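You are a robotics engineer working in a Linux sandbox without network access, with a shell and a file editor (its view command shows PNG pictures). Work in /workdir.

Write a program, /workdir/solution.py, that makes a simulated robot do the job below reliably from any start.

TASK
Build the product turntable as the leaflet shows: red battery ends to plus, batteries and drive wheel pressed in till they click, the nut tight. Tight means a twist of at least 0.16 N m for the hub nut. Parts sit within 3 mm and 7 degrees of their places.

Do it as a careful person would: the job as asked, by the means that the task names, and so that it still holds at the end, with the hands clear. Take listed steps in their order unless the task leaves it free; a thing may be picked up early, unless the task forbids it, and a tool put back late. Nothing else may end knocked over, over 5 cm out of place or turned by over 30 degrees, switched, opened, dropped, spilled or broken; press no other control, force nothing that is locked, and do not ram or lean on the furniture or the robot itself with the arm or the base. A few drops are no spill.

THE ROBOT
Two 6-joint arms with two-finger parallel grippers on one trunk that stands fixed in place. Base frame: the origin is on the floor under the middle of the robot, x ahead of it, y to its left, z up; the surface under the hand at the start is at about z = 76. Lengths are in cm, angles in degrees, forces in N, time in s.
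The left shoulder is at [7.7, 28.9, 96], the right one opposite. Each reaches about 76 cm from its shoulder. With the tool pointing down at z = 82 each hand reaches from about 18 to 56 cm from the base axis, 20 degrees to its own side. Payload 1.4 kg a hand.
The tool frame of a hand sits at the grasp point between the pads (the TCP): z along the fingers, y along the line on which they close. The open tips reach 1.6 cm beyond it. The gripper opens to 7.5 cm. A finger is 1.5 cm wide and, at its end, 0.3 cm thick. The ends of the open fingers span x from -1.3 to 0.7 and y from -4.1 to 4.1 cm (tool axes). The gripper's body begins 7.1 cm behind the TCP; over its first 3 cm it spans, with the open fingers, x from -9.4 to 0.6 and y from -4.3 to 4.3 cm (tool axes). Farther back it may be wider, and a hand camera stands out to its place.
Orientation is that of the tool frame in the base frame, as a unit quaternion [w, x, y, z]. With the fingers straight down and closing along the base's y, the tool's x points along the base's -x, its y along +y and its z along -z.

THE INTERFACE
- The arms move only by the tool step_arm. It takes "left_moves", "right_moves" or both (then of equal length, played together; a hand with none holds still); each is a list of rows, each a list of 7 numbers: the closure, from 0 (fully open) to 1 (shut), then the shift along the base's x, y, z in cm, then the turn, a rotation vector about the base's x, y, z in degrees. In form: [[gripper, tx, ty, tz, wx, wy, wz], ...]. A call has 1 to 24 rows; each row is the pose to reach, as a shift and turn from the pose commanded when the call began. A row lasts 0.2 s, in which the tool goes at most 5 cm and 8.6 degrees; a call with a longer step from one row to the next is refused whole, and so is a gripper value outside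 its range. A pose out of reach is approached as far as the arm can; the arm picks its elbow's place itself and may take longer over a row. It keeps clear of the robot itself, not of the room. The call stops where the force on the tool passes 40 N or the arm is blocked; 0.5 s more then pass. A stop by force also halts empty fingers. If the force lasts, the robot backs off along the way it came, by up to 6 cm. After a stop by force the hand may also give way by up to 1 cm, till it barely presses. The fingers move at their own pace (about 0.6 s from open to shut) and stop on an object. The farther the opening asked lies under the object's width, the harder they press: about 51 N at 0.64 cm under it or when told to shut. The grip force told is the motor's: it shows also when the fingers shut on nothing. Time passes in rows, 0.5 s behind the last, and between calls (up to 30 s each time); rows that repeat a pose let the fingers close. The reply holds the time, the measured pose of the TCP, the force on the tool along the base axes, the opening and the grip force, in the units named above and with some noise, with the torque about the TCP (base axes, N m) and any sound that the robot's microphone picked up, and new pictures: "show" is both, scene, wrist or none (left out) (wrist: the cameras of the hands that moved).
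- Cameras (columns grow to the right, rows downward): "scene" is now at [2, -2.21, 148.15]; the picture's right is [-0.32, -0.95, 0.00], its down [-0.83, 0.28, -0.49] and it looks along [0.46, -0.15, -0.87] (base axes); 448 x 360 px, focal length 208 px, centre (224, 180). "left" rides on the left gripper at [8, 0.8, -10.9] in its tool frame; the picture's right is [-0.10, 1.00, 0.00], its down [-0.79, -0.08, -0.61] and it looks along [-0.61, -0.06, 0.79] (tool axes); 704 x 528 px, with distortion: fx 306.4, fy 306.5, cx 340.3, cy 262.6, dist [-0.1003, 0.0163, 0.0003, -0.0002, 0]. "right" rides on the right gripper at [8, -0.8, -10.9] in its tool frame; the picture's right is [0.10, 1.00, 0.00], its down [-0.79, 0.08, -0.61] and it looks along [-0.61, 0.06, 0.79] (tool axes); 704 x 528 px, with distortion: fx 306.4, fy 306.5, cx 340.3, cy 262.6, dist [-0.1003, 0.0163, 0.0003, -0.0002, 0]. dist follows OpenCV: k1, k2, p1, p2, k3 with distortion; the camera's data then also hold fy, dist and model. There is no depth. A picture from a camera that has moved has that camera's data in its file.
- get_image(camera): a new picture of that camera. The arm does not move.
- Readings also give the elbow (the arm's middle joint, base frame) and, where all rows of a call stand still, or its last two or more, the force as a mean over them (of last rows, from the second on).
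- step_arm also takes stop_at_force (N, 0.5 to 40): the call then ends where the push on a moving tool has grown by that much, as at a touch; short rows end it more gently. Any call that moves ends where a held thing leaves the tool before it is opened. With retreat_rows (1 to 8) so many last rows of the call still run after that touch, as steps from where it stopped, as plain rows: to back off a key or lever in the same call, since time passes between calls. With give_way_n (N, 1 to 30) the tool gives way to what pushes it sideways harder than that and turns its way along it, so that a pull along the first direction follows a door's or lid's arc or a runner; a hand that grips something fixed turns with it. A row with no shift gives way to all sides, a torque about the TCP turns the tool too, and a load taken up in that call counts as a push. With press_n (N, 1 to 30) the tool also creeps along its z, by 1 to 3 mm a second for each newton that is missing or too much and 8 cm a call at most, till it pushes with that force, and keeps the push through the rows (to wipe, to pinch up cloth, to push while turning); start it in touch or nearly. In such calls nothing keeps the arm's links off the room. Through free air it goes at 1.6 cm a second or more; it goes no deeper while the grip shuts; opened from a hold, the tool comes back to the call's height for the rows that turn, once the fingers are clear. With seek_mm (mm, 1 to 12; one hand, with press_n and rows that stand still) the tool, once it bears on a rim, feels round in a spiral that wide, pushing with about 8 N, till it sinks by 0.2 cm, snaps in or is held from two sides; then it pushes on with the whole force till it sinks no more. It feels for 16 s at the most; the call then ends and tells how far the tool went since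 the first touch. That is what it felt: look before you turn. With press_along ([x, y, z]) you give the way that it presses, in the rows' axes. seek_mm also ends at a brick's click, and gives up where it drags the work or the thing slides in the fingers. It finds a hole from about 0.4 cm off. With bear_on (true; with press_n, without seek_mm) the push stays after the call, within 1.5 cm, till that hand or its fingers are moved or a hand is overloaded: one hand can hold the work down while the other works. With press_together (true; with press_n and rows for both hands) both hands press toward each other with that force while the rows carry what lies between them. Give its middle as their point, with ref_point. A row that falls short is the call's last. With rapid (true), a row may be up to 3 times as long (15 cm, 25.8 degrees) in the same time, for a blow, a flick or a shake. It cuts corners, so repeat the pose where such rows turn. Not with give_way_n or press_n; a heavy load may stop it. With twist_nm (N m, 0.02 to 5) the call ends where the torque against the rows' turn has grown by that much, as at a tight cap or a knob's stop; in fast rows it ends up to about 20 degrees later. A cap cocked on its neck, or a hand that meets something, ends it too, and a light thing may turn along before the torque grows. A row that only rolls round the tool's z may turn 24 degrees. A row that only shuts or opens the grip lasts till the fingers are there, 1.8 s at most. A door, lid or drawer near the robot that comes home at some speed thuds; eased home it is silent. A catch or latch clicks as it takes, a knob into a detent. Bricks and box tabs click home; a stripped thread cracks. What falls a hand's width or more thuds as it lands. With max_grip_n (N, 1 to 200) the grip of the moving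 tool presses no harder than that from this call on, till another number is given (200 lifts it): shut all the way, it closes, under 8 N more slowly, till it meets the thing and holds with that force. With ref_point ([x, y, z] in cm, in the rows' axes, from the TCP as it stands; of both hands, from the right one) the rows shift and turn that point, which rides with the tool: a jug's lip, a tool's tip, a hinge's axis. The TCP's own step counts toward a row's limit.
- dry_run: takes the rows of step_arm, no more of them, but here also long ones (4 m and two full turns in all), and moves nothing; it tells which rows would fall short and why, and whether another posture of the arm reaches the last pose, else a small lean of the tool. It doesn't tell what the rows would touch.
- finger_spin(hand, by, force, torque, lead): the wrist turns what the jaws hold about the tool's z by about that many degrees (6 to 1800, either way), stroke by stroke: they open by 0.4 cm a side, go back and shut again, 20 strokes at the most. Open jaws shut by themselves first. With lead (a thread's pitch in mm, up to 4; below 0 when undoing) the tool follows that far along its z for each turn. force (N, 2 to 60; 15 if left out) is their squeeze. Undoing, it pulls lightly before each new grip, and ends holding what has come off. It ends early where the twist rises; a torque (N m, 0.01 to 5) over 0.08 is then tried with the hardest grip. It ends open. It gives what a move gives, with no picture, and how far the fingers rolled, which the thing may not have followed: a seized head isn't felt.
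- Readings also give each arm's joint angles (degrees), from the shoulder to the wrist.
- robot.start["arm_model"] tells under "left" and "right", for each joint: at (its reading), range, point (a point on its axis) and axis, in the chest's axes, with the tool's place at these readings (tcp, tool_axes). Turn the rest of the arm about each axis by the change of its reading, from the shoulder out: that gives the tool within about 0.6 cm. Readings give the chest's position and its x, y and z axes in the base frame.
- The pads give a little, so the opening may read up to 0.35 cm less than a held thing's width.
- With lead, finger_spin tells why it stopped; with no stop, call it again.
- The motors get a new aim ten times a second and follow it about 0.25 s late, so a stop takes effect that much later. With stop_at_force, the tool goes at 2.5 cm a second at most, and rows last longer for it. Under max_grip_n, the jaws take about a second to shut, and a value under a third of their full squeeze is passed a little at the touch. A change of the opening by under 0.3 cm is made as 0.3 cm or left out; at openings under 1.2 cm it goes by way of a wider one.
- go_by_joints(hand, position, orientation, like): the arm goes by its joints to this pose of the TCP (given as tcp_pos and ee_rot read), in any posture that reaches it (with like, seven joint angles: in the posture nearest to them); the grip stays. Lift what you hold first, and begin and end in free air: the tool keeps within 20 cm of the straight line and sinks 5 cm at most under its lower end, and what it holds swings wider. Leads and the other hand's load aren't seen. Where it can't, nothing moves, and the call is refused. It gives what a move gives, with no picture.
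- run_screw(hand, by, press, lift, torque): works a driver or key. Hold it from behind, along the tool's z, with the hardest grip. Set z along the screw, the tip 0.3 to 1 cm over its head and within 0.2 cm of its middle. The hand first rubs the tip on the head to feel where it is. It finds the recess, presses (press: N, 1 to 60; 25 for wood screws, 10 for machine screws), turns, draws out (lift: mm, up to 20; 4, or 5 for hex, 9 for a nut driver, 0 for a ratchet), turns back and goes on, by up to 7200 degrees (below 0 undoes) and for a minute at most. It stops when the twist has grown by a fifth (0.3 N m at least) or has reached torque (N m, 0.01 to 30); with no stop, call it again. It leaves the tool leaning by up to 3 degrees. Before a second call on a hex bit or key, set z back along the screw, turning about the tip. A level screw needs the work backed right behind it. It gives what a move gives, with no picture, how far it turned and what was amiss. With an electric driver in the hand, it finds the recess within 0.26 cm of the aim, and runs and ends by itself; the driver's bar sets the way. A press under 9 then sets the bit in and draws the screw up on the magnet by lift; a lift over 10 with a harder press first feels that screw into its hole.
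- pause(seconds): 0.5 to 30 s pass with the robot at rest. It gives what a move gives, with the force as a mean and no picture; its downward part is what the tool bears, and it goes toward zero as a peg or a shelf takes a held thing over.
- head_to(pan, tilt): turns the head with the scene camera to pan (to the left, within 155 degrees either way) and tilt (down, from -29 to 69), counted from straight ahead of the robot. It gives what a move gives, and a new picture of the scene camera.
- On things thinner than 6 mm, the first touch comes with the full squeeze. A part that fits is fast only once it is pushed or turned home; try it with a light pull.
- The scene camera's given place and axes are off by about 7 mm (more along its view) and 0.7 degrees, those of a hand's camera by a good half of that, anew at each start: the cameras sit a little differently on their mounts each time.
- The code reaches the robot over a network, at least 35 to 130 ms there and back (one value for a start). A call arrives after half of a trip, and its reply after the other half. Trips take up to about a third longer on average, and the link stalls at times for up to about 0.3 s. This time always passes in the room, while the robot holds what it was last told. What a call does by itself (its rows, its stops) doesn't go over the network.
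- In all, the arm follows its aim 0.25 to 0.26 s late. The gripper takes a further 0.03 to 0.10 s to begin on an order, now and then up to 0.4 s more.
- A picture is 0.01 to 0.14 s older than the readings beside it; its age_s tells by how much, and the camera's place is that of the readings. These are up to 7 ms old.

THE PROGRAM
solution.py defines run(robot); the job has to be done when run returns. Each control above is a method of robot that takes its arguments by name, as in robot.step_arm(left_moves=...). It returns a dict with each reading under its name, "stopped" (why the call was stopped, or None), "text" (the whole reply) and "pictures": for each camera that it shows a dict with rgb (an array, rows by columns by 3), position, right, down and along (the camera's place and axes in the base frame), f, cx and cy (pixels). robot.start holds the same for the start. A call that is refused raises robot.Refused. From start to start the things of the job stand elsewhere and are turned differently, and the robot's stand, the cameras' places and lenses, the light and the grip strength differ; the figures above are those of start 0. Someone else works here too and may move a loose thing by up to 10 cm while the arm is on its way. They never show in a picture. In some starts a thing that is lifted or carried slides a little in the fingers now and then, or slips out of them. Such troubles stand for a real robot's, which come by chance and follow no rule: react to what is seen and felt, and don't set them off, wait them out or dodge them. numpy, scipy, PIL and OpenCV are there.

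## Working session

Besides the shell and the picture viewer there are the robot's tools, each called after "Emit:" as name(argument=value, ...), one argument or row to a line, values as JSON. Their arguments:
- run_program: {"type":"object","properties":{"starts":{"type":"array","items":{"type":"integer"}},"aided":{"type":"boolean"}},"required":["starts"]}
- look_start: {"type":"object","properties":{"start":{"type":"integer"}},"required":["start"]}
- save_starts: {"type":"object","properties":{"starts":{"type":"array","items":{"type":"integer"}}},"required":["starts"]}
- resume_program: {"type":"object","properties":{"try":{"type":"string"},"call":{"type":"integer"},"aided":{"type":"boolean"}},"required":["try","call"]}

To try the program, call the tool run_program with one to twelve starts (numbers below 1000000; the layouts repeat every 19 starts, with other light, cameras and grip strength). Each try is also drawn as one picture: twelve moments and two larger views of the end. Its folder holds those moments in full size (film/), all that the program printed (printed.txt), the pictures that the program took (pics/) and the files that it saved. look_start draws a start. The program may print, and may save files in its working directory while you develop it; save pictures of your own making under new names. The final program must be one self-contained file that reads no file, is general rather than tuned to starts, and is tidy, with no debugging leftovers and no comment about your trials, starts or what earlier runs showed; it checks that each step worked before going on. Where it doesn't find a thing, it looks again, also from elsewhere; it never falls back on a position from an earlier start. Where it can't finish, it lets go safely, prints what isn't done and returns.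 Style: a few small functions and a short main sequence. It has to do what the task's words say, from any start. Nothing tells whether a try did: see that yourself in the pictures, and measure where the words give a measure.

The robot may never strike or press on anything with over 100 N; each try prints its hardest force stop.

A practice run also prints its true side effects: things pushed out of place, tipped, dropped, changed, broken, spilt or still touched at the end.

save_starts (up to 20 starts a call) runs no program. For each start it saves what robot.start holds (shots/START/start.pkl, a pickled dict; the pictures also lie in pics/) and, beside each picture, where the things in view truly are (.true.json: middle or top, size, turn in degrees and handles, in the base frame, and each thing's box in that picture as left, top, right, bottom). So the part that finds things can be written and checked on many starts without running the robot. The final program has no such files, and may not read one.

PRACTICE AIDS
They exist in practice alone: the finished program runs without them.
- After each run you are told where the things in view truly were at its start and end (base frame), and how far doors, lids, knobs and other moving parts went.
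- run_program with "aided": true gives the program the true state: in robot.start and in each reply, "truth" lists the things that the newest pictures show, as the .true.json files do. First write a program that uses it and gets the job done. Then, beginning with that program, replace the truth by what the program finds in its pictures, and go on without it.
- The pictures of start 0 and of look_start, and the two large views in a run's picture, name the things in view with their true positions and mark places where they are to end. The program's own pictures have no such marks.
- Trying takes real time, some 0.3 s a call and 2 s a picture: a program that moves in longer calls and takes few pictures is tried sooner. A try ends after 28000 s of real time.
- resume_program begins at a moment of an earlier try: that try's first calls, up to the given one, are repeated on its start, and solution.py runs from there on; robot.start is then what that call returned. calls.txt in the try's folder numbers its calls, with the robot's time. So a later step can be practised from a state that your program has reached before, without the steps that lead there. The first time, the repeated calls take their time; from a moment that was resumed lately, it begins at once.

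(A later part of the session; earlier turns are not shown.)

Emit:
run_program(
  starts=[181,200,164,165,166,167,168,169,170,172,174,175],
  aided=true,
)

```text
start 181: the program ran to its end; ended at 1549 s after 968 calls; force stops 0; side effects: none; picture: runs/052_start181/film.png
truly, at the start (base frame, cm): turntable base middle [51.8, 2.8, 80.7], turned -86.0 degrees; roller middle [68.7, 18.1, 76.9], turned 80.0 degrees; roller middle [51.3, 13.2, 77.7], turned -17.0 degrees; roller middle [55.6, 24.4, 77.8], turned -50.0 degrees; motor middle [46.3, 31.5, 77.2], turned 2.0 degrees; platter middle [46.5, -23.6, 78.2], turned -43.0 degrees; plinth middle [66.7, -9.6, 78.9], turned -8.0 degrees; battery middle [38.5, 2.2, 77.3], turned 19.0 degrees; battery middle [66.6, 4.0, 77.5], turned 31.0 degrees; drive wheel middle [50.8, 25.9, 77.3], turned -86.0 degrees; hub nut middle [37.9, 9.3, 76.9], turned 70.0 degrees; mobile phone middle [65.3, -60.5, 108.4], turned -112.0 degrees; table tripod middle [70.1, -52.8, 94.2], turned -90.0 degrees
truly, at the end (base frame, cm): turntable base middle [51.8, 3.0, 80.7], turned -91.0 degrees; motor middle [51.7, -3.0, 79.2], turned 70.0 degrees; platter middle [51.8, 3.0, 81.7], turned 102.0 degrees; plinth middle [51.8, 3.0, 83.8], turned 122.0 degrees; hub nut middle [51.8, 3.0, 84.1], turned 170.0 degrees; ribbed parts board middle [51.9, 17.8, 77.2], turned -86.0 degrees; mobile phone middle [65.3, -60.5, 108.4], turned -112.0 degrees
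truly, parts that move: right mouse button slides from 0 (shut) to 1 (open) mm: -0 at the start, -0 to -0 on the way, -0 at the end; mouse wheel turns from 0 (shut) to 360 (open) degrees: -0 at the start, -0 to -0 on the way, -0 at the end; camera head turns from -45 (shut) to 45 (open) degrees: -0 at the start, -0 to -0 on the way, -0 at the end; left mouse button slides from 0 (shut) to 1 (open) mm: -0 at the start, -0 to -0 on the way, -0 at the end; ear plug case lid turns from 0 (shut) to 170 (open) degrees: 26 at the start, 26 to 26 on the way, 26 at the end
Trying again: the right arm doesn't get to its aim.
The hub nut twists back with 0.26 N m more than it did running free, after 6.1 turns.
The turntable is built.

start 200: the program ran to its end; ended at 1489 s after 927 calls; force stops 0; side effects: none; picture: runs/052_start200/film.png
truly, at the start (base frame, cm): turntable base middle [51.8, 2.8, 80.7], turned -86.0 degrees; roller middle [68.7, 18.1, 76.9], turned 80.0 degrees; roller middle [51.3, 13.2, 77.7], turned -17.0 degrees; roller middle [55.6, 24.4, 77.8], turned -50.0 degrees; motor middle [46.3, 31.5, 77.2], turned 2.0 degrees; platter middle [46.5, -23.6, 78.2], turned -43.0 degrees; plinth middle [66.7, -9.6, 78.9], turned -8.0 degrees; battery middle [38.5, 2.2, 77.3], turned 19.0 degrees; battery middle [66.6, 4.0, 77.5], turned 31.0 degrees; drive wheel middle [50.8, 25.9, 77.3], turned -86.0 degrees; hub nut middle [37.9, 9.3, 76.9], turned 70.0 degrees; ribbed parts board middle [51.9, 17.8, 77.2], turned -86.0 degrees; birch work board middle [54.0, 0.7, 76.4], turned -86.0 degrees; mobile phone middle [65.3, -60.5, 108.4], turned -112.0 degrees; table tripod middle [70.1, -52.8, 94.2], turned -90.0 degrees
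truly, at the end (base frame, cm): turntable base middle [52.2, 3.2, 80.7], turned -100.0 degrees; motor middle [51.2, -2.7, 79.2], turned -82.0 degrees; platter middle [52.2, 3.2, 81.7], turned 123.0 degrees; plinth middle [52.2, 3.1, 83.8], turned -121.0 degrees; ribbed parts board middle [51.9, 17.8, 77.2], turned -86.0 degrees; mobile phone middle [65.3, -60.5, 108.4], turned -112.0 degrees
truly, parts that move: right mouse button slides from 0 (shut) to 1 (open) mm: -0 at the start, -0 to -0 on the way, -0 at the end; mouse wheel turns from 0 (shut) to 360 (open) degrees: -0 at the start, -0 to -0 on the way, -0 at the end; camera swivel arm turns from -90 (shut) to 90 (open) degrees: -0 at the start, -0 to -0 on the way, -0 at the end; camera head turns from -45 (shut) to 45 (open) degrees: -0 at the start, -0 to -0 on the way, -0 at the end; left mouse button slides from 0 (shut) to 1 (open) mm: -0 at the start, -0 to -0 on the way, -0 at the end
The hub nut twists back with 0.26 N m more than it did running free, after 6.2 turns.
The turntable is built.

start 164: the program ran to its end; ended at 1060 s after 696 calls; force stops 0; side effects: none; picture: runs/052_start164/film.png
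truly, at the start (base frame, cm): turntable base middle [34.4, -8.7, 80.7], turned -91.0 degrees; roller middle [23.1, 3.6, 77.8], turned 18.0 degrees; roller middle [36.1, 4.0, 78.5], turned -29.0 degrees; roller middle [28.8, 12.3, 77.7], turned 163.0 degrees; motor middle [22.6, -1.0, 78.4], turned -61.0 degrees; platter middle [40.6, -35.4, 78.2], turned -141.0 degrees; plinth middle [51.6, -12.2, 78.8], turned 117.0 degrees; battery middle [49.9, 9.1, 77.5], turned 2.0 degrees; battery middle [49.2, 1.8, 77.5], turned 98.0 degrees; drive wheel middle [39.2, 12.6, 77.3], turned 167.0 degrees; hub nut middle [22.5, 19.0, 76.7], turned 60.0 degrees; birch work board middle [36.3, -11.0, 76.4], turned -91.0 degrees; demonstration ear block middle [51.5, 43.4, 78.1], turned -90.0 degrees; ribbed parts board middle [35.8, 6.3, 77.2], turned -91.0 degrees; turntable leaflet middle [69.3, -5.9, 89.3], turned -83.0 degrees
truly, at the end (base frame, cm): turntable base middle [34.5, -8.6, 80.7], turned -93.0 degrees; roller middle [34.7, -2.7, 80.2], turned 88.0 degrees; motor middle [34.3, -14.6, 79.2], turned -175.0 degrees; platter middle [34.5, -8.7, 81.7], turned -16.0 degrees; plinth middle [34.5, -8.6, 83.8], turned 95.0 degrees; hub nut middle [34.5, -8.6, 84.1], turned -145.0 degrees; demonstration ear block middle [51.5, 43.4, 78.1], turned -90.0 degrees; table tripod middle [55.1, -62.8, 94.2], turned -90.0 degrees; mobile phone middle [50.3, -70.5, 108.4], turned -112.0 degrees; pocket camera middle [55.0, -65.1, 109.4], turned -112.0 degrees; camera swivel arm middle [55.6, -63.5, 114.3], turned to -0.0 degrees (shut -90.0, open 90.0); birch work board middle [36.4, -11.0, 76.4], turned -92.0 degrees; camera cable middle [66.4, -58.1, 89.2]; ribbed parts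 board middle [35.9, 6.3, 77.2], turned -92.0 degrees
truly, parts that move: camera swivel arm turns from -90 (shut) to 90 (open) degrees: -0 at the start, -0 to -0 on the way, -0 at the end; right mouse button slides from 0 (shut) to 1 (open) mm: -0 at the start, -0 to -0 on the way, -0 at the end; mouse wheel turns from 0 (shut) to 360 (open) degrees: -0 at the start, -0 to -0 on the way, -0 at the end; left mouse button slides from 0 (shut) to 1 (open) mm: -0 at the start, -0 to -0 on the way, -0 at the end
The hub nut twists back with 0.33 N m more than it did running free, after 6.0 turns.
The turntable is built.

start 165: the program ran to its end; ended at 1194 s after 723 calls; force stops 0; side effects: none; picture: runs/052_start165/film.png
truly, at the start (base frame, cm): turntable base middle [45.5, -1.8, 80.7], turned -90.0 degrees; roller middle [35.3, 19.3, 77.8], turned -57.0 degrees; roller middle [47.1, 11.5, 78.5], turned 57.0 degrees; roller middle [46.9, 15.8, 78.5], turned -52.0 degrees; motor middle [39.3, 27.0, 77.2], turned 2.0 degrees; platter middle [38.7, -24.4, 78.2], turned 25.0 degrees; plinth middle [61.9, -1.2, 78.9], turned -126.0 degrees; battery middle [60.9, 9.9, 77.5], turned 81.0 degrees; battery middle [62.9, 15.7, 77.3], turned 1.0 degrees; drive wheel middle [44.1, 22.2, 77.3], turned -110.0 degrees; hub nut middle [53.2, 22.9, 77.5], turned -102.0 degrees; ribbed parts board middle [46.5, 13.2, 77.2], turned -90.0 degrees; birch work board middle [47.5, -4.0, 76.4], turned -90.0 degrees; demonstration ear block middle [61.5, 48.4, 78.1], turned -90.0 degrees
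truly, at the end (base frame, cm): turntable base middle [45.4, -1.7, 80.7], turned -90.0 degrees; motor middle [45.4, -7.7, 79.2], turned 55.0 degrees; platter middle [45.5, -1.7, 81.7], turned -120.0 degrees; plinth middle [45.5, -1.7, 83.8], turned -20.0 degrees; hub nut middle [45.4, -1.7, 84.1], turned -119.0 degrees; demonstration ear block middle [61.5, 48.4, 78.1], turned -90.0 degrees; mobile phone middle [60.3, -65.5, 108.4], turned -112.0 degrees; table tripod middle [65.1, -57.8, 94.2], turned -90.0 degrees; ribbed parts board middle [46.5, 13.2, 77.2], turned -90.0 degrees; pocket camera middle [65.0, -60.1, 109.4], turned -112.0 degrees; camera swivel arm middle [65.6, -58.5, 114.3], turned to -0.0 degrees (shut -90.0, open 90.0)
truly, parts that move: right mouse button slides from 0 (shut) to 1 (open) mm: -0 at the start, -0 to -0 on the way, -0 at the end; mouse wheel turns from 0 (shut) to 360 (open) degrees: -0 at the start, -0 to -0 on the way, -0 at the end; camera swivel arm turns from -90 (shut) to 90 (open) degrees: -0 at the start, -0 to -0 on the way, -0 at the end
Trying again: the left arm didn't finish a move: stopped in row 6 (left hand): the held thing left the tool; the commanded pose is now the measured one.
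The hub nut twists back with 0.24 N m more than it did running free, after 6.0 turns.
The turntable is built.

start 166: the program ran to its end; ended at 1008 s after 652 calls; force stops 0; side effects: none; picture: runs/052_start166/film.png
truly, at the start (base frame, cm): turntable base middle [40.2, -9.8, 80.7], turned -90.0 degrees; roller middle [28.5, -9.3, 77.8], turned -94.0 degrees; roller middle [38.2, 4.5, 78.6], turned 55.0 degrees; roller middle [43.8, 4.0, 78.4], turned -147.0 degrees; motor middle [28.5, -17.1, 78.4], turned 98.0 degrees; platter middle [54.8, -30.2, 78.2], turned 180.0 degrees; plinth middle [58.0, -14.7, 78.7], turned -43.0 degrees; battery middle [55.0, 3.1, 77.5], turned -178.0 degrees; battery middle [28.4, 5.8, 77.5], turned -72.0 degrees; drive wheel middle [40.7, 13.3, 77.3], turned -90.0 degrees; hub nut middle [56.0, -6.1, 77.5], turned -140.0 degrees; birch work board middle [42.2, -12.0, 76.4], turned -90.0 degrees; demonstration ear block middle [56.5, 43.4, 78.1], turned -90.0 degrees; ribbed parts board middle [41.2, 5.2, 77.2], turned -90.0 degrees
truly, at the end (base frame, cm): turntable base middle [40.2, -9.6, 80.7], turned -99.0 degrees; roller middle [45.0, -13.2, 80.2], turned -37.0 degrees; roller middle [41.1, -3.7, 80.2], turned 81.0 degrees; roller middle [34.6, -11.6, 80.2], turned -160.0 degrees; motor middle [39.4, -15.5, 79.2], turned 40.0 degrees; platter middle [40.2, -9.7, 81.7], turned 113.0 degrees; plinth middle [40.3, -9.7, 83.8], turned -104.0 degrees; battery middle [37.8, -8.0, 78.7], turned -99.0 degrees; battery middle [43.1, -8.9, 78.8], turned -98.0 degrees; drive wheel middle [39.4, -15.5, 80.5], turned -123.0 degrees; hub nut middle [40.2, -9.6, 84.1], turned 104.0 degrees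; demonstration ear block middle [56.5, 43.4, 78.1], turned -90.0 degrees; table tripod middle [60.1, -62.8, 94.2], turned -90.0 degrees; mobile phone middle [55.3, -70.5, 108.4], turned -112.0 degrees; birch work board middle [42.3, -12.0, 76.4], turned -90.0 degrees
truly, parts that move: camera head turns from -45 (shut) to 45 (open) degrees: -0 at the start, -0 to -0 on the way, -0 at the end; right mouse button slides from 0 (shut) to 1 (open) mm: -0 at the start, -0 to -0 on the way, -0 at the end; mouse wheel turns from 0 (shut) to 360 (open) degrees: -0 at the start, -0 to -0 on the way, -0 at the end; left mouse button slides from 0 (shut) to 1 (open) mm: -0 at the start, -0 to -0 on the way, -0 at the end; camera swivel arm turns from -90 (shut) to 90 (open) degrees: -0 at the start, -0 to -0 on the way, -0 at the end
The hub nut twists back with 0.27 N m more than it did running free, after 6.1 turns.
The turntable is built.

start 167: the program ran to its end; ended at 1047 s after 671 calls; force stops 0; side effects: none; picture: runs/052_start167/film.png
truly, at the start (base frame, cm): turntable base middle [35.5, -11.8, 80.7], turned -90.0 degrees; roller middle [27.1, 0.3, 78.6], turned 6.0 degrees; roller middle [31.7, 9.3, 77.7], turned 129.0 degrees; roller middle [37.0, 3.2, 78.4], turned -90.0 degrees; motor middle [25.8, 9.7, 78.4], turned -122.0 degrees; platter middle [27.6, -38.2, 78.1], turned 173.0 degrees; plinth middle [50.7, -16.7, 78.9], turned -179.0 degrees; battery middle [48.4, 5.5, 77.9], turned 160.0 degrees; battery middle [47.5, -7.7, 77.5], turned -64.0 degrees; drive wheel middle [31.9, 12.1, 77.3], turned -78.0 degrees; hub nut middle [46.9, 11.4, 77.5], turned -77.0 degrees; ribbed parts board middle [36.5, 3.2,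 77.2], turned -90.0 degrees; birch work board middle [37.5, -14.0, 76.4], turned -90.0 degrees; turntable leaflet middle [66.2, -14.8, 89.3], turned -86.0 degrees; demonstration ear block middle [51.5, 38.4, 78.1], turned -90.0 degrees
truly, at the end (base frame, cm): turntable base middle [35.5, -11.7, 80.7], turned -91.0 degrees; motor middle [35.4, -17.6, 79.2], turned -157.0 degrees; platter middle [35.5, -11.7, 81.7], turned 51.0 degrees; plinth middle [35.5, -11.7, 83.8], turned -128.0 degrees; hub nut middle [35.5, -11.7, 84.1], turned -98.0 degrees; demonstration ear block middle [51.5, 38.4, 78.1], turned -90.0 degrees; table tripod middle [55.1, -67.8, 94.2], turned -90.0 degrees; birch work board middle [37.5, -14.0, 76.4], turned -90.0 degrees; mobile phone middle [50.3, -75.5, 108.4], turned -112.0 degrees
truly, parts that move: right mouse button slides from 0 (shut) to 1 (open) mm: -0 at the start, -0 to -0 on the way, -0 at the end
The hub nut twists back with 0.29 N m more than it did running free, after 6.0 turns.
The turntable is built.

start 168: the program ran to its end; ended at 1279 s after 822 calls; force stops 0; side effects: none; picture: runs/052_start168/film.png
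truly, at the start (base frame, cm): turntable base middle [34.5, 2.7, 80.7], turned -91.0 degrees; roller middle [48.4, 19.2, 77.8], turned -179.0 degrees; roller middle [29.5, 12.0, 77.7], turned -93.0 degrees; roller middle [36.1, 15.0, 78.5], turned 136.0 degrees; motor middle [50.9, 24.5, 78.4], turned -101.0 degrees; platter middle [39.5, -24.4, 78.2], turned 114.0 degrees; plinth middle [47.2, -2.4, 78.9], turned -179.0 degrees; battery middle [47.1, 4.4, 77.5], turned -163.0 degrees; battery middle [22.4, 28.2, 77.5], turned -170.0 degrees; drive wheel middle [35.4, 25.8, 77.3], turned -91.0 degrees; hub nut middle [42.7, 26.7, 77.5], turned -174.0 degrees; birch work board middle [36.5, 0.4, 76.4], turned -91.0 degrees; ribbed parts board middle [35.8, 17.7, 77.2], turned -91.0 degrees; demonstration ear block middle [51.5, 53.4, 78.1], turned -90.0 degrees; turntable leaflet middle [69.2, 16.1, 89.3], turned -79.0 degrees
truly, at the end (base frame, cm): turntable base middle [34.6, 2.8, 80.7], turned -100.0 degrees; motor middle [33.6, -3.0, 79.2], turned 28.0 degrees; platter middle [34.6, 2.9, 81.7], turned 17.0 degrees; plinth middle [34.6, 2.8, 83.8], turned -175.0 degrees; hub nut middle [34.6, 2.8, 84.1], turned 153.0 degrees; table tripod middle [55.1, -52.8, 94.2], turned -90.0 degrees; mobile phone middle [50.3, -60.5, 108.4], turned -112.0 degrees; pocket camera middle [55.0, -55.1, 109.4], turned -112.0 degrees; camera swivel arm middle [55.6, -53.5, 114.3], turned to -0.0 degrees (shut -90.0, open 90.0); camera head middle [55.3, -54.6, 114.6], turned to -0.0 degrees (shut -45.0, open 45.0); demonstration ear block middle [51.5, 53.4, 78.1], turned -90.0 degrees; ribbed parts board middle [35.8, 17.7, 77.2], turned -91.0 degrees; camera cable middle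 [66.4, -48.1, 89.2]
truly, parts that move: camera swivel arm turns from -90 (shut) to 90 (open) degrees: -0 at the start, -0 to -0 on the way, -0 at the end; right mouse button slides from 0 (shut) to 1 (open) mm: -0 at the start, -0 to -0 on the way, -0 at the end; camera head turns from -45 (shut) to 45 (open) degrees: -0 at the start, -0 to -0 on the way, -0 at the end; mouse wheel turns from 0 (shut) to 360 (open) degrees: -0 at the start, -0 to -0 on the way, -0 at the end; left mouse button slides from 0 (shut) to 1 (open) mm: -0 at the start, -0 to -0 on the way, -0 at the end
Trying again: the hub nut isn't where it was.
The hub nut twists back with 0.29 N m more than it did running free, after 6.1 turns.
The turntable is built.

start 169: the program ran to its end; ended at 766 s after 344 calls; force stops 0; side effects: none; picture: runs/052_start169/film.png
truly, at the start (base frame, cm): turntable base middle [50.5, -6.8, 80.7], turned -90.0 degrees; roller middle [39.7, 15.7, 77.8], turned -14.0 degrees; roller middle [56.2, 10.5, 78.6], turned 158.0 degrees; roller middle [47.0, 15.5, 77.8], turned -44.0 degrees; motor middle [44.0, 16.3, 78.4], turned -90.0 degrees; platter middle [45.7, -27.2, 78.2], turned 179.0 degrees; plinth middle [66.0, -12.4, 78.9], turned -47.0 degrees; battery middle [36.9, 6.5, 77.2], turned -173.0 degrees; battery middle [57.7, 19.8, 77.3], turned -73.0 degrees; drive wheel middle [48.2, 17.5, 77.3], turned 2.0 degrees; hub nut middle [38.3, 0.1, 77.5], turned 112.0 degrees; birch work board middle [52.5, -9.0, 76.4], turned -90.0 degrees; ribbed parts board middle [51.5, 8.2, 77.2], turned -90.0 degrees
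truly, at the end (base frame, cm): turntable base middle [49.9, -7.0, 80.7], turned -90.0 degrees; roller middle [39.7, 15.7, 77.8], turned -14.0 degrees; roller middle [56.2, 10.5, 78.6], turned 158.0 degrees; roller middle [47.0, 15.5, 77.8], turned -44.0 degrees; motor middle [49.9, -12.9, 79.2], turned -3.0 degrees; platter middle [45.7, -27.2, 78.2], turned 179.0 degrees; plinth middle [66.0, -12.4, 78.9], turned -47.0 degrees; battery middle [52.6, -5.8, 78.9], turned -88.0 degrees; battery middle [47.3, -5.8, 78.8], turned -90.0 degrees; drive wheel middle [48.2, 17.5, 77.3], turned 2.0 degrees; hub nut middle [38.3, 0.1, 77.5], turned 112.0 degrees
truly, parts that move: right mouse button slides from 0 (shut) to 1 (open) mm: -0 at the start, -0 to -0 on the way, -0 at the end
Trying again: the right arm doesn't get to its aim.
Trying again: no arm can take the drive wheel to its place.
Trying again: no arm can take the drive wheel to its place.
Trying again: no arm can take the drive wheel to its place.
Trying again: no arm can take the drive wheel to its place.
Trying again: no arm can take the drive wheel to its place.
Trying again: no arm can take the drive wheel to its place.
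Trying again: no arm can take the drive wheel to its place.
Trying again: no arm can take the drive wheel to its place.
Trying again: no arm can take the drive wheel to its place.
Trying again: no arm can take the drive wheel to its place.
Trying again: no arm can take the drive wheel to its place.
Trying again: no arm can take the drive wheel to its place.
Trying again: no arm can take the drive wheel to its place.
Trying again: no arm can take the drive wheel to its place.
Stopped: the drive wheel could not be fitted. Not done: drive wheel, roller, roller, roller, platter, hub nut, plinth.

start 170: the program ran to its end; ended at 1065 s after 669 calls; force stops 0; side effects: none; picture: runs/052_start170/film.png
truly, at the start (base frame, cm): turntable base middle [40.5, -11.8, 80.7], turned -90.0 degrees; roller middle [59.3, 2.2, 77.0], turned 91.0 degrees; roller middle [36.2, -3.1, 77.8], turned -171.0 degrees; roller middle [39.5, 8.6, 77.7], turned -178.0 degrees; motor middle [26.7, 13.0, 78.0], turned 123.0 degrees; platter middle [34.6, -35.1, 78.2], turned 35.0 degrees; plinth middle [52.8, -27.3, 78.9], turned -53.0 degrees; battery middle [33.1, 11.8, 77.5], turned 112.0 degrees; battery middle [54.9, -14.2, 77.5], turned -129.0 degrees; drive wheel middle [39.0, 12.1, 77.3], turned 1.0 degrees; hub nut middle [56.6, 14.8, 77.1], turned 105.0 degrees; ribbed parts board middle [41.5, 3.2, 77.2], turned -90.0 degrees; birch work board middle [42.5, -14.0, 76.4], turned -90.0 degrees; demonstration ear block middle [56.5, 38.4, 78.1], turned -90.0 degrees
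truly, at the end (base frame, cm): turntable base middle [40.5, -11.7, 80.7], turned -92.0 degrees; motor middle [40.3, -17.6, 79.2], turned 32.0 degrees; platter middle [40.5, -11.6, 81.7], turned -51.0 degrees; plinth middle [40.4, -11.6, 83.8], turned -60.0 degrees; hub nut middle [40.5, -11.7, 84.1], turned 43.0 degrees; demonstration ear block middle [56.5, 38.4, 78.1], turned -90.0 degrees; birch work board middle [42.5, -14.0, 76.4], turned -90.0 degrees; table tripod middle [60.1, -67.8, 94.2], turned -90.0 degrees
truly, parts that move: right mouse button slides from 0 (shut) to 1 (open) mm: -0 at the start, -0 to -0 on the way, -0 at the end; mouse wheel turns from 0 (shut) to 360 (open) degrees: -0 at the start, -0 to -0 on the way, -0 at the end
The hub nut twists back with 0.30 N m more than it did running free, after 6.1 turns.
The turntable is built.

start 172: the program ran to its end; ended at 1090 s after 685 calls; force stops 0; side effects: none; picture: runs/052_start172/film.png
truly, at the start (base frame, cm): turntable base middle [30.7, -9.4, 80.7], turned 77.0 degrees; roller middle [54.2, -14.7, 76.9], turned -163.0 degrees; roller middle [35.2, 12.4, 77.8], turned 112.0 degrees; roller middle [36.7, 6.1, 78.4], turned 87.0 degrees; motor middle [47.7, 15.0, 78.4], turned 77.0 degrees; platter middle [34.3, -30.7, 78.2], turned -179.0 degrees; plinth middle [51.4, -21.6, 78.9], turned 88.0 degrees; battery middle [34.0, 18.8, 77.3], turned 107.0 degrees; battery middle [41.7, 5.0, 78.3], turned -70.0 degrees; drive wheel middle [39.9, 15.1, 77.3], turned 142.0 degrees; hub nut middle [47.6, -2.0, 77.5], turned 108.0 degrees; birch work board middle [37.2, -10.2, 76.4], turned -90.0 degrees; ribbed parts board middle [36.2, 7.1, 77.2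], turned -90.0 degrees; demonstration ear block middle [51.5, 43.4, 78.1], turned -90.0 degrees; turntable leaflet middle [70.4, 4.5, 89.3], turned -78.0 degrees
truly, at the end (base frame, cm): turntable base middle [30.6, -9.3, 80.7], turned 73.0 degrees; platter middle [30.6, -9.3, 81.7], turned 109.0 degrees; plinth middle [30.6, -9.3, 83.8], turned 180.0 degrees; hub nut middle [30.6, -9.3, 84.1], turned 81.0 degrees; demonstration ear block middle [51.5, 43.4, 78.1], turned -90.0 degrees; table tripod middle [55.1, -62.8, 94.2], turned -90.0 degrees; mobile phone middle [50.3, -70.5, 108.4], turned -112.0 degrees; pocket camera middle [55.0, -65.1, 109.4], turned -112.0 degrees; camera swivel arm middle [55.6, -63.5, 114.3], turned to -0.0 degrees (shut -90.0, open 90.0); camera head middle [55.3, -64.6, 114.6], turned to -0.0 degrees (shut -45.0, open 45.0); birch work board middle [37.2, -10.2, 76.4], turned -90.0 degrees; camera cable middle [66.4, -58.1, 89.2]; ribbed parts board middle [36.2, 7.1, 77.2], turned -90.0 degrees
truly, parts that move: camera swivel arm turns from -90 (shut) to 90 (open) degrees: -0 at the start, -0 to -0 on the way, -0 at the end; right mouse button slides from 0 (shut) to 1 (open) mm: -0 at the start, -0 to -0 on the way, -0 at the end; mouse wheel turns from 0 (shut) to 360 (open) degrees: -0 at the start, -0 to -0 on the way, -0 at the end; camera head turns from -45 (shut) to 45 (open) degrees: -0 at the start, -0 to -0 on the way, -0 at the end; ear plug case lid turns from 0 (shut) to 170 (open) degrees: 26 at the start, 26 to 26 on the way, 26 at the end
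The hub nut twists back with 0.45 N m more than it did running free, after 6.0 turns.
The turntable is built.

start 174: the program ran to its end; ended at 1321 s after 774 calls; force stops 0; side effects: none; picture: runs/052_start174/film.png
truly, at the start (base frame, cm): turntable base middle [41.8, -16.1, 80.7], turned -169.0 degrees; roller middle [59.0, -13.9, 77.8], turned -65.0 degrees; roller middle [50.7, 9.1, 77.7], turned 172.0 degrees; roller middle [42.3, -6.7, 77.8], turned -2.0 degrees; motor middle [29.7, -2.0, 77.2], turned 86.0 degrees; platter middle [43.1, -41.1, 78.2], turned -112.0 degrees; plinth middle [61.8, -27.4, 78.9], turned 143.0 degrees; battery middle [59.9, -6.0, 77.5], turned 150.0 degrees; battery middle [38.9, 13.1, 77.5], turned -168.0 degrees; drive wheel middle [46.0, 11.3, 77.3], turned -90.0 degrees; hub nut middle [58.2, 11.4, 77.5], turned 1.0 degrees; ribbed parts board middle [46.5, 3.2, 77.2], turned -90.0 degrees; birch work board middle [47.5, -14.0, 76.4], turned -90.0 degrees; demonstration ear block middle [61.5, 38.4, 78.1], turned -90.0 degrees
truly, at the end (base frame, cm): turntable base middle [41.6, -16.0, 80.7], turned -171.0 degrees; motor middle [35.8, -16.9, 79.2], turned 159.0 degrees; platter middle [41.7, -16.0, 81.7], turned -44.0 degrees; plinth middle [41.7, -16.1, 83.8], turned 16.0 degrees; hub nut middle [41.6, -16.0, 84.1], turned 170.0 degrees; demonstration ear block middle [61.5, 38.4, 78.1], turned -90.0 degrees
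truly, parts that move: right mouse button slides from 0 (shut) to 1 (open) mm: -0 at the start, -0 to -0 on the way, -0 at the end; mouse wheel turns from 0 (shut) to 360 (open) degrees: -0 at the start, -0 to -0 on the way, -0 at the end; left mouse button slides from 0 (shut) to 1 (open) mm: -0 at the start, -0 to -0 on the way, -0 at the end
Trying again: the left arm didn't finish a move: stopped in row 9 (left hand): the held thing left the tool; the commanded pose is now the measured one.
Trying again: the motor isn't where it was.
Trying again: the fingers don't get round the motor.
The hub nut twists back with 0.20 N m more than it did running free, after 6.0 turns.
The turntable is built.

start 175: the program ran to its end; ended at 1424 s after 823 calls; force stops 0; side effects: none; picture: runs/052_start175/film.png
truly, at the start (base frame, cm): turntable base middle [50.6, 1.5, 80.7], turned -91.0 degrees; roller middle [39.2, 23.1, 77.8], turned 163.0 degrees; roller middle [45.4, 16.6, 78.4], turned -94.0 degrees; roller middle [52.7, 10.8, 77.7], turned 144.0 degrees; motor middle [34.9, 1.8, 77.2], turned -92.0 degrees; platter middle [50.4, -24.4, 78.2], turned -173.0 degrees; plinth middle [68.4, -1.9, 78.7], turned -75.0 degrees; drive wheel middle [47.9, 24.3, 77.3], turned -177.0 degrees; birch work board middle [52.5, -0.7, 76.4], turned -91.0 degrees; ribbed parts board middle [51.7, 16.5, 77.2], turned -91.0 degrees
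truly, at the end (base frame, cm): turntable base middle [50.5, 1.7, 80.7], turned -92.0 degrees; motor middle [50.3, -4.2, 79.2], turned 10.0 degrees; platter middle [50.6, 1.7, 81.7], turned -178.0 degrees; plinth middle [50.6, 1.7, 83.8], turned 172.0 degrees; ribbed parts board middle [51.7, 16.5, 77.2], turned -91.0 degrees; mobile phone middle [65.3, -60.4, 108.4], turned -112.0 degrees; table tripod middle [70.1, -52.7, 94.2], turned -90.0 degrees
truly, parts that move: right mouse button slides from 0 (shut) to 1 (open) mm: -0 at the start, -0 to -0 on the way, -0 at the end; mouse wheel turns from 0 (shut) to 360 (open) degrees: -0 at the start, -0 to -0 on the way, -0 at the end; camera head turns from -45 (shut) to 45 (open) degrees: -0 at the start, -0 to -0 on the way, -0 at the end; left mouse button slides from 0 (shut) to 1 (open) mm: -0 at the start, -0 to -0 on the way, -0 at the end
The hub nut twists back with 0.46 N m more than it did running free, after 6.1 turns.
The turntable is built.
```

```bash
cd /workdir && python3 end.py '052_*' ; grep -n "" runs/052_start169/log.txt | tail -n 75 | cut -c1-220
```

```text
052_start164 n=696 | batt 0.7 y0 @696 | batt 0.8 y0 @696 | moto 1.2 t0 @696 | driv 1.2 t0 @696 | roll 0.5 y1 @696 | roll 1.5 y1 @696 | roll 0.7 y1 @696 | plat 1.0 t0 @696 | hub  0.2 t0 @696 | plin 0.2 t0 @696 
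052_start165 n=723 | batt 0.5 y0 @378 | batt 1.2 y0 @723 | moto 0.2 t0 @723 | driv 0.2 t0 @723 | roll 0.7 y0 @378 | roll 0.1 y0 @380 | roll 1.3 y-0 @378 | plat 1.0 t0 @723 | hub  0.2 t0 @723 | plin 1.0 t0 @723 
052_start166 n=652 | batt 0.9 y1 @652 | batt 1.0 y0 @652 | moto 1.4 t0 @652 | driv 1.4 t0 @652 | roll 0.3 y0 @652 | roll 0.5 y0 @652 | roll 0.9 y1 @652 | plat 1.0 t0 @652 | hub  0.2 t0 @652 | plin 1.4 t0 @652 
052_start167 n=671 | batt 0.8 y1 @671 | batt 0.7 y0 @671 | moto 0.8 t0 @671 | driv 0.8 t0 @671 | roll 1.0 y0 @373 | roll 0.1 y0 @671 | roll 0.6 y-0 @671 | plat 0.0 t0 @671 | hub  0.2 t0 @671 | plin 0.2 t0 @671 
052_start168 n=822 | batt 1.0 y-1 @822 | batt 0.9 y0 @822 | moto 1.0 t0 @822 | driv 1.0 t0 @822 | roll 0.6 y0 @364 | roll 0.6 y0 @822 | roll 1.3 y-0 @822 | plat 1.0 t0 @822 | hub  0.2 t0 @822 | plin 0.2 t0 @822 
052_start169 n=344 | batt 1.5 y2 @344 | batt 1.2 y0 @344 | moto 0.8 t0 @344 | driv0 MISSING | roll0 MISSING | roll1 MISSING | roll2 MISSING | plat0 MISSING | hub 0 MISSING | plin0 MISSING 
052_start170 n=669 | batt 1.2 y1 @669 | batt 0.6 y1 @669 | moto 0.8 t0 @669 | driv 0.8 t0 @669 | roll 1.1 y0 @669 | roll 1.1 y0 @669 | roll 0.7 y-0 @349 | plat 1.0 t0 @669 | hub  0.2 t0 @669 | plin 1.4 t0 @669 
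052_start172 n=685 | batt 0.8 y0 @685 | batt 0.9 y-1 @685 | moto 0.5 t0 @685 | driv 0.5 t0 @685 | roll 0.9 y1 @369 | roll 0.7 y0 @369 | roll 1.3 y-0 @369 | plat 0.0 t0 @685 | hub  0.2 t0 @685 | plin 0.2 t0 @685 
052_start174 n=774 | batt 1.4 y-1 @774 | batt 0.7 y0 @774 | moto 1.1 t0 @774 | driv 1.1 t0 @774 | roll 0.9 y0 @774 | roll 0.5 y0 @450 | roll 1.1 y-0 @450 | plat 1.0 t0 @774 | hub  0.2 t0 @774 | plin 1.4 t0 @774 
052_start175 n=823 | batt 0.8 y0 @453 | batt 0.7 y1 @453 | moto 0.8 t0 @823 | driv 0.8 t0 @823 | roll 1.3 y0 @451 | roll 1.1 y0 @453 | roll 0.8 y-0 @451 | plat 1.0 t0 @823 | hub  0.2 t0 @823 | plin 1.0 t0 @823 
052_start181 n=968 | batt 0.8 y1 @968 | batt 1.4 y-1 @568 | moto 0.2 t0 @968 | driv 0.7 t0 @568 | roll 0.5 y0 @568 | roll 1.2 y0 @568 | roll 1.3 y-0 @568 | plat 0.0 t0 @968 | hub  0.2 t0 @968 | plin 0.2 t0 @968 
052_start200 n=927 | batt 1.2 y-1 @927 | batt 0.9 y-1 @927 | moto 0.4 t0 @927 | driv 0.4 t0 @927 | roll 1.0 y0 @456 | roll 0.8 y0 @456 | roll 0.1 y-1 @456 | plat 0.0 t0 @927 | hub  0.2 t0 @927 | plin 1.0 t0 @927 
199:[244] PRINT Trying again: no arm can take the drive wheel to its place.
200:[247] base 0.83 [-0.04  0.    0.01 -0.08  0.08 -0.05]
201:[250] inspect drive wheel [(array([48.74, 17.18, 77.41]), array([ 0.01, -0.  ,  1.  ]), 0.86), (array([48.78, 17.14, 77.32]), array([0.01, 0.  , 1.  ]), 0.88)]
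202:[252] inspect drive wheel [(array([48.86, 17.37, 77.26]), array([-0.,  0.,  1.]), 0.86), (array([48.85, 17.37, 77.28]), array([-0., -0.,  1.]), 0.87)]
203:[252] readings [(1, np.float64(9.5)), (179, np.float64(9.4)), (0, np.float64(9.5)), (180, np.float64(9.4))]
204:[252] fused [48.75 17.25 77.45] [0. 0. 1.] 0.87 [([48.2, 17.5, 77.3], 2.0, 0)]
205:[252] PRINT Trying again: no arm can take the drive wheel to its place.
206:[255] base 0.84 [-0.01 -0.01 -0.05 -0.02 -0.03  0.17]
207:[258] inspect drive wheel [(array([48.92, 17.36, 77.41]), array([0.01, 0.01, 1.  ]), 0.9), (array([48.94, 17.34, 77.36]), array([0.  , 0.01, 1.  ]), 0.91)]
208:[260] inspect drive wheel [(array([48.81, 17.38, 77.38]), array([0.01, 0.  , 1.  ]), 0.86), (array([48.84, 17.39, 77.33]), array([ 0.01, -0.01,  1.  ]), 0.87)]
209:[260] readings [(1, np.float64(9.7)), (179, np.float64(9.5)), (1, np.float64(9.7)), (179, np.float64(9.5))]
210:[260] fused [48.89 17.37 77.34] [0. 0. 1.] 0.89 [([48.2, 17.5, 77.3], 2.0, 0)]
211:[260] PRINT Trying again: no arm can take the drive wheel to its place.
212:[263] base 0.83 [ 0.02  0.04  0.04 -0.02 -0.06 -0.13]
213:[266] inspect drive wheel [(array([48.87, 17.26, 77.3 ]), array([-0.  , -0.01,  1.  ]), 0.93), (array([48.88, 17.23, 77.24]), array([-0., -0.,  1.]), 0.94)]
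214:[268] inspect drive wheel [(array([48.82, 17.35, 77.35]), array([0.  , 0.01, 1.  ]), 0.86), (array([48.86, 17.38, 77.28]), array([-0.,  0.,  1.]), 0.86)]
215:[268] readings [(0, np.float64(9.8)), (180, np.float64(9.7)), (0, np.float64(9.9)), (180, np.float64(9.7))]
216:[268] fused [48.85 17.32 77.33] [-0. -0.  1.] 0.9 [([48.2, 17.5, 77.3], 2.0, 0)]
217:[268] PRINT Trying again: no arm can take the drive wheel to its place.
218:[271] base 0.83 [-0.03 -0.04 -0.    0.04  0.14  0.03]
219:[274] inspect drive wheel [(array([48.86, 17.24, 77.31]), array([-0.,  0.,  1.]), 0.92), (array([48.87, 17.21, 77.26]), array([-0.,  0.,  1.]), 0.93)]
220:[276] inspect drive wheel [(array([48.78, 17.41, 77.34]), array([0.  , 0.01, 1.  ]), 0.84), (array([48.81, 17.41, 77.29]), array([-0.  ,  0.01,  1.  ]), 0.84)]
221:[276] readings [(0, np.float64(9.7)), (180, np.float64(9.5)), (0, np.float64(9.7)), (180, np.float64(9.5))]
222:[276] fused [48.81 17.34 77.39] [-0.    0.01  1.  ] 0.89 [([48.2, 17.5, 77.3], 2.0, 0)]
223:[276] PRINT Trying again: no arm can take the drive wheel to its place.
224:[279] base 0.83 [ 0.01 -0.01 -0.01  0.   -0.06 -0.01]
225:[282] inspect drive wheel [(array([48.76, 17.27, 77.43]), array([0.02, 0.01, 1.  ]), 0.87), (array([48.81, 17.23, 77.33]), array([0.01, 0.01, 1.  ]), 0.9)]
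226:[284] inspect drive wheel [(array([48.89, 17.41, 77.24]), array([-0.01, -0.  ,  1.  ]), 0.86), (array([48.88, 17.4 , 77.27]), array([-0., -0.,  1.]), 0.86)]
227:[284] readings [(1, np.float64(9.6)), (179, np.float64(9.5)), (1, np.float64(9.7)), (179, np.float64(9.5))]
228:[284] fused [48.8 17.3 77.4] [0.   0.01 1.  ] 0.89 [([48.2, 17.5, 77.3], 2.0, 0)]
229:[284] PRINT Trying again: no arm can take the drive wheel to its place.
230:[287] base 0.83 [ 0.03 -0.   -0.01  0.   -0.08 -0.04]
231:[290] inspect drive wheel [(array([48.83, 17.28, 77.36]), array([0.01, 0.  , 1.  ]), 0.9), (array([48.85, 17.26, 77.3 ]), array([0., 0., 1.]), 0.91)]
232:[292] inspect drive wheel [(array([48.88, 17.38, 77.27]), array([ 0., -0.,  1.]), 0.86), (array([48.86, 17.36, 77.31]), array([ 0., -0.,  1.]), 0.86)]
233:[292] readings [(0, np.float64(9.7)), (180, np.float64(9.5)), (0, np.float64(9.6)), (180, np.float64(9.4))]
234:[292] fused [48.83 17.31 77.36] [0. 0. 1.] 0.88 [([48.2, 17.5, 77.3], 2.0, 0)]
235:[292] PRINT Trying again: no arm can take the drive wheel to its place.
236:[295] base 0.82 [-0.04  0.02 -0.   -0.01  0.08  0.11]
237:[298] inspect drive wheel [(array([48.78, 17.24, 77.41]), array([0.01, 0.  , 1.  ]), 0.85), (array([48.82, 17.2 , 77.32]), array([0.01, 0.01, 1.  ]), 0.86)]
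238:[300] inspect drive wheel [(array([48.86, 17.4 , 77.29]), array([ 0., -0.,  1.]), 0.86), (array([48.85, 17.39, 77.31]), array([ 0.01, -0.01,  1.  ]), 0.86)]
239:[300] readings [(1, np.float64(9.5)), (179, np.float64(9.3)), (1, np.float64(9.4)), (179, np.float64(9.2))]
240:[300] fused [48.78 17.3  77.42] [0.01 0.   1.  ] 0.86 [([48.2, 17.5, 77.3], 2.0, 0)]
241:[300] PRINT Trying again: no arm can take the drive wheel to its place.
242:[303] base 0.84 [ 0.03 -0.01  0.03  0.02  0.03  0.02]
243:[306] inspect drive wheel [(array([48.74, 17.2 , 77.44]), array([0.01, 0.01, 1.  ]), 0.86), (array([48.77, 17.16, 77.34]), array([0.01, 0.01, 1.  ]), 0.88)]
244:[308] inspect drive wheel [(array([48.84, 17.33, 77.28]), array([ 0.  , -0.01,  1.  ]), 0.86), (array([48.85, 17.33, 77.27]), array([-0., -0.,  1.]), 0.86)]
245:[308] readings [(1, np.float64(9.6)), (179, np.float64(9.4)), (1, np.float64(9.6)), (179, np.float64(9.4))]
246:[308] fused [48.77 17.23 77.4 ] [0.   0.01 1.  ] 0.87 [([48.2, 17.5, 77.3], 2.0, 0)]
247:[308] PRINT Trying again: no arm can take the drive wheel to its place.
248:[311] base 0.83 [-0.03  0.02  0.03  0.04  0.04 -0.05]
249:[314] inspect drive wheel [(array([48.82, 17.26, 77.33]), array([0.01, 0.  , 1.  ]), 0.9), (array([48.84, 17.24, 77.28]), array([0., 0., 1.]), 0.9)]
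250:[316] inspect drive wheel [(array([48.87, 17.38, 77.3 ]), array([-0.,  0.,  1.]), 0.86), (array([48.86, 17.37, 77.32]), array([-0.,  0.,  1.]), 0.86)]
251:[316] readings [(0, np.float64(9.6)), (180, np.float64(9.4)), (0, np.float64(9.6)), (180, np.float64(9.4))]
252:[316] fused [48.82 17.31 77.37] [ 0. -0.  1.] 0.88 [([48.2, 17.5, 77.3], 2.0, 0)]
253:[316] PRINT Trying again: no arm can take the drive wheel to its place.
254:[319] base 0.84 [ 0.04 -0.05 -0.04 -0.14 -0.07  0.02]
255:[322] inspect drive wheel [(array([48.77, 17.23, 77.38]), array([0.01, 0.  , 1.  ]), 0.9), (array([48.8 , 17.19, 77.29]), array([0.01, 0.  , 1.  ]), 0.92)]
256:[324] inspect drive wheel [(array([48.82, 17.34, 77.32]), array([-0.  ,  0.01,  1.  ]), 0.87), (array([48.84, 17.36, 77.28]), array([-0.,  0.,  1.]), 0.87)]
257:[324] readings [(1, np.float64(9.7)), (179, np.float64(9.5)), (1, np.float64(9.7)), (179, np.float64(9.5))]
258:[324] fused [48.78 17.28 77.39] [0. 0. 1.] 0.89 [([48.2, 17.5, 77.3], 2.0, 0)]
259:[324] PRINT Trying again: no arm can take the drive wheel to its place.
260:[327] base 0.83 [-0.02 -0.01 -0.01 -0.02 -0.06  0.18]
261:[330] inspect drive wheel [(array([48.75, 17.17, 77.42]), array([0.01, 0.01, 1.  ]), 0.88), (array([48.79, 17.13, 77.33]), array([0.  , 0.01, 1.  ]), 0.89)]
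262:[332] inspect drive wheel [(array([48.87, 17.36, 77.26]), array([-0.  , -0.01,  1.  ]), 0.86), (array([48.86, 17.35, 77.29]), array([ 0.  , -0.01,  1.  ]), 0.86)]
263:[332] readings [(1, np.float64(9.6)), (179, np.float64(9.4)), (1, np.float64(9.6)), (180, np.float64(9.4))]
264:[332] fused [48.76 17.24 77.43] [0.   0.01 1.  ] 0.88 [([48.2, 17.5, 77.3], 2.0, 0)]
265:[332] PRINT Trying again: no arm can take the drive wheel to its place.
266:[335] base 0.84 [ 0.09  0.06  0.    0.13 -0.05 -0.21]
267:[338] inspect drive wheel [(array([48.74, 17.22, 77.43]), array([0.02, 0.01, 1.  ]), 0.85), (array([48.78, 17.18, 77.34]), array([0.01, 0.01, 1.  ]), 0.87)]
268:[340] inspect drive wheel [(array([48.97, 17.39, 77.36]), array([-0.01,  0.  ,  1.  ]), 0.86), (array([48.96, 17.38, 77.39]), array([-0.,  0.,  1.]), 0.86)]
269:[340] readings [(1, np.float64(9.5)), (179, np.float64(9.3)), (1, np.float64(9.5)), (179, np.float64(9.3))]
270:[340] fused [48.81 17.28 77.49] [0.   0.01 1.  ] 0.86 [([48.2, 17.5, 77.3], 2.0, 0)]
271:[340] PRINT Trying again: no arm can take the drive wheel to its place.
272:[343] base 0.84 [-0.05 -0.02 -0.02 -0.08  0.07  0.04]
273:[343] PRINT Stopped: the drive wheel could not be fitted. Not done: drive wheel, roller, roller, roller, platter, hub nut, plinth.
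```

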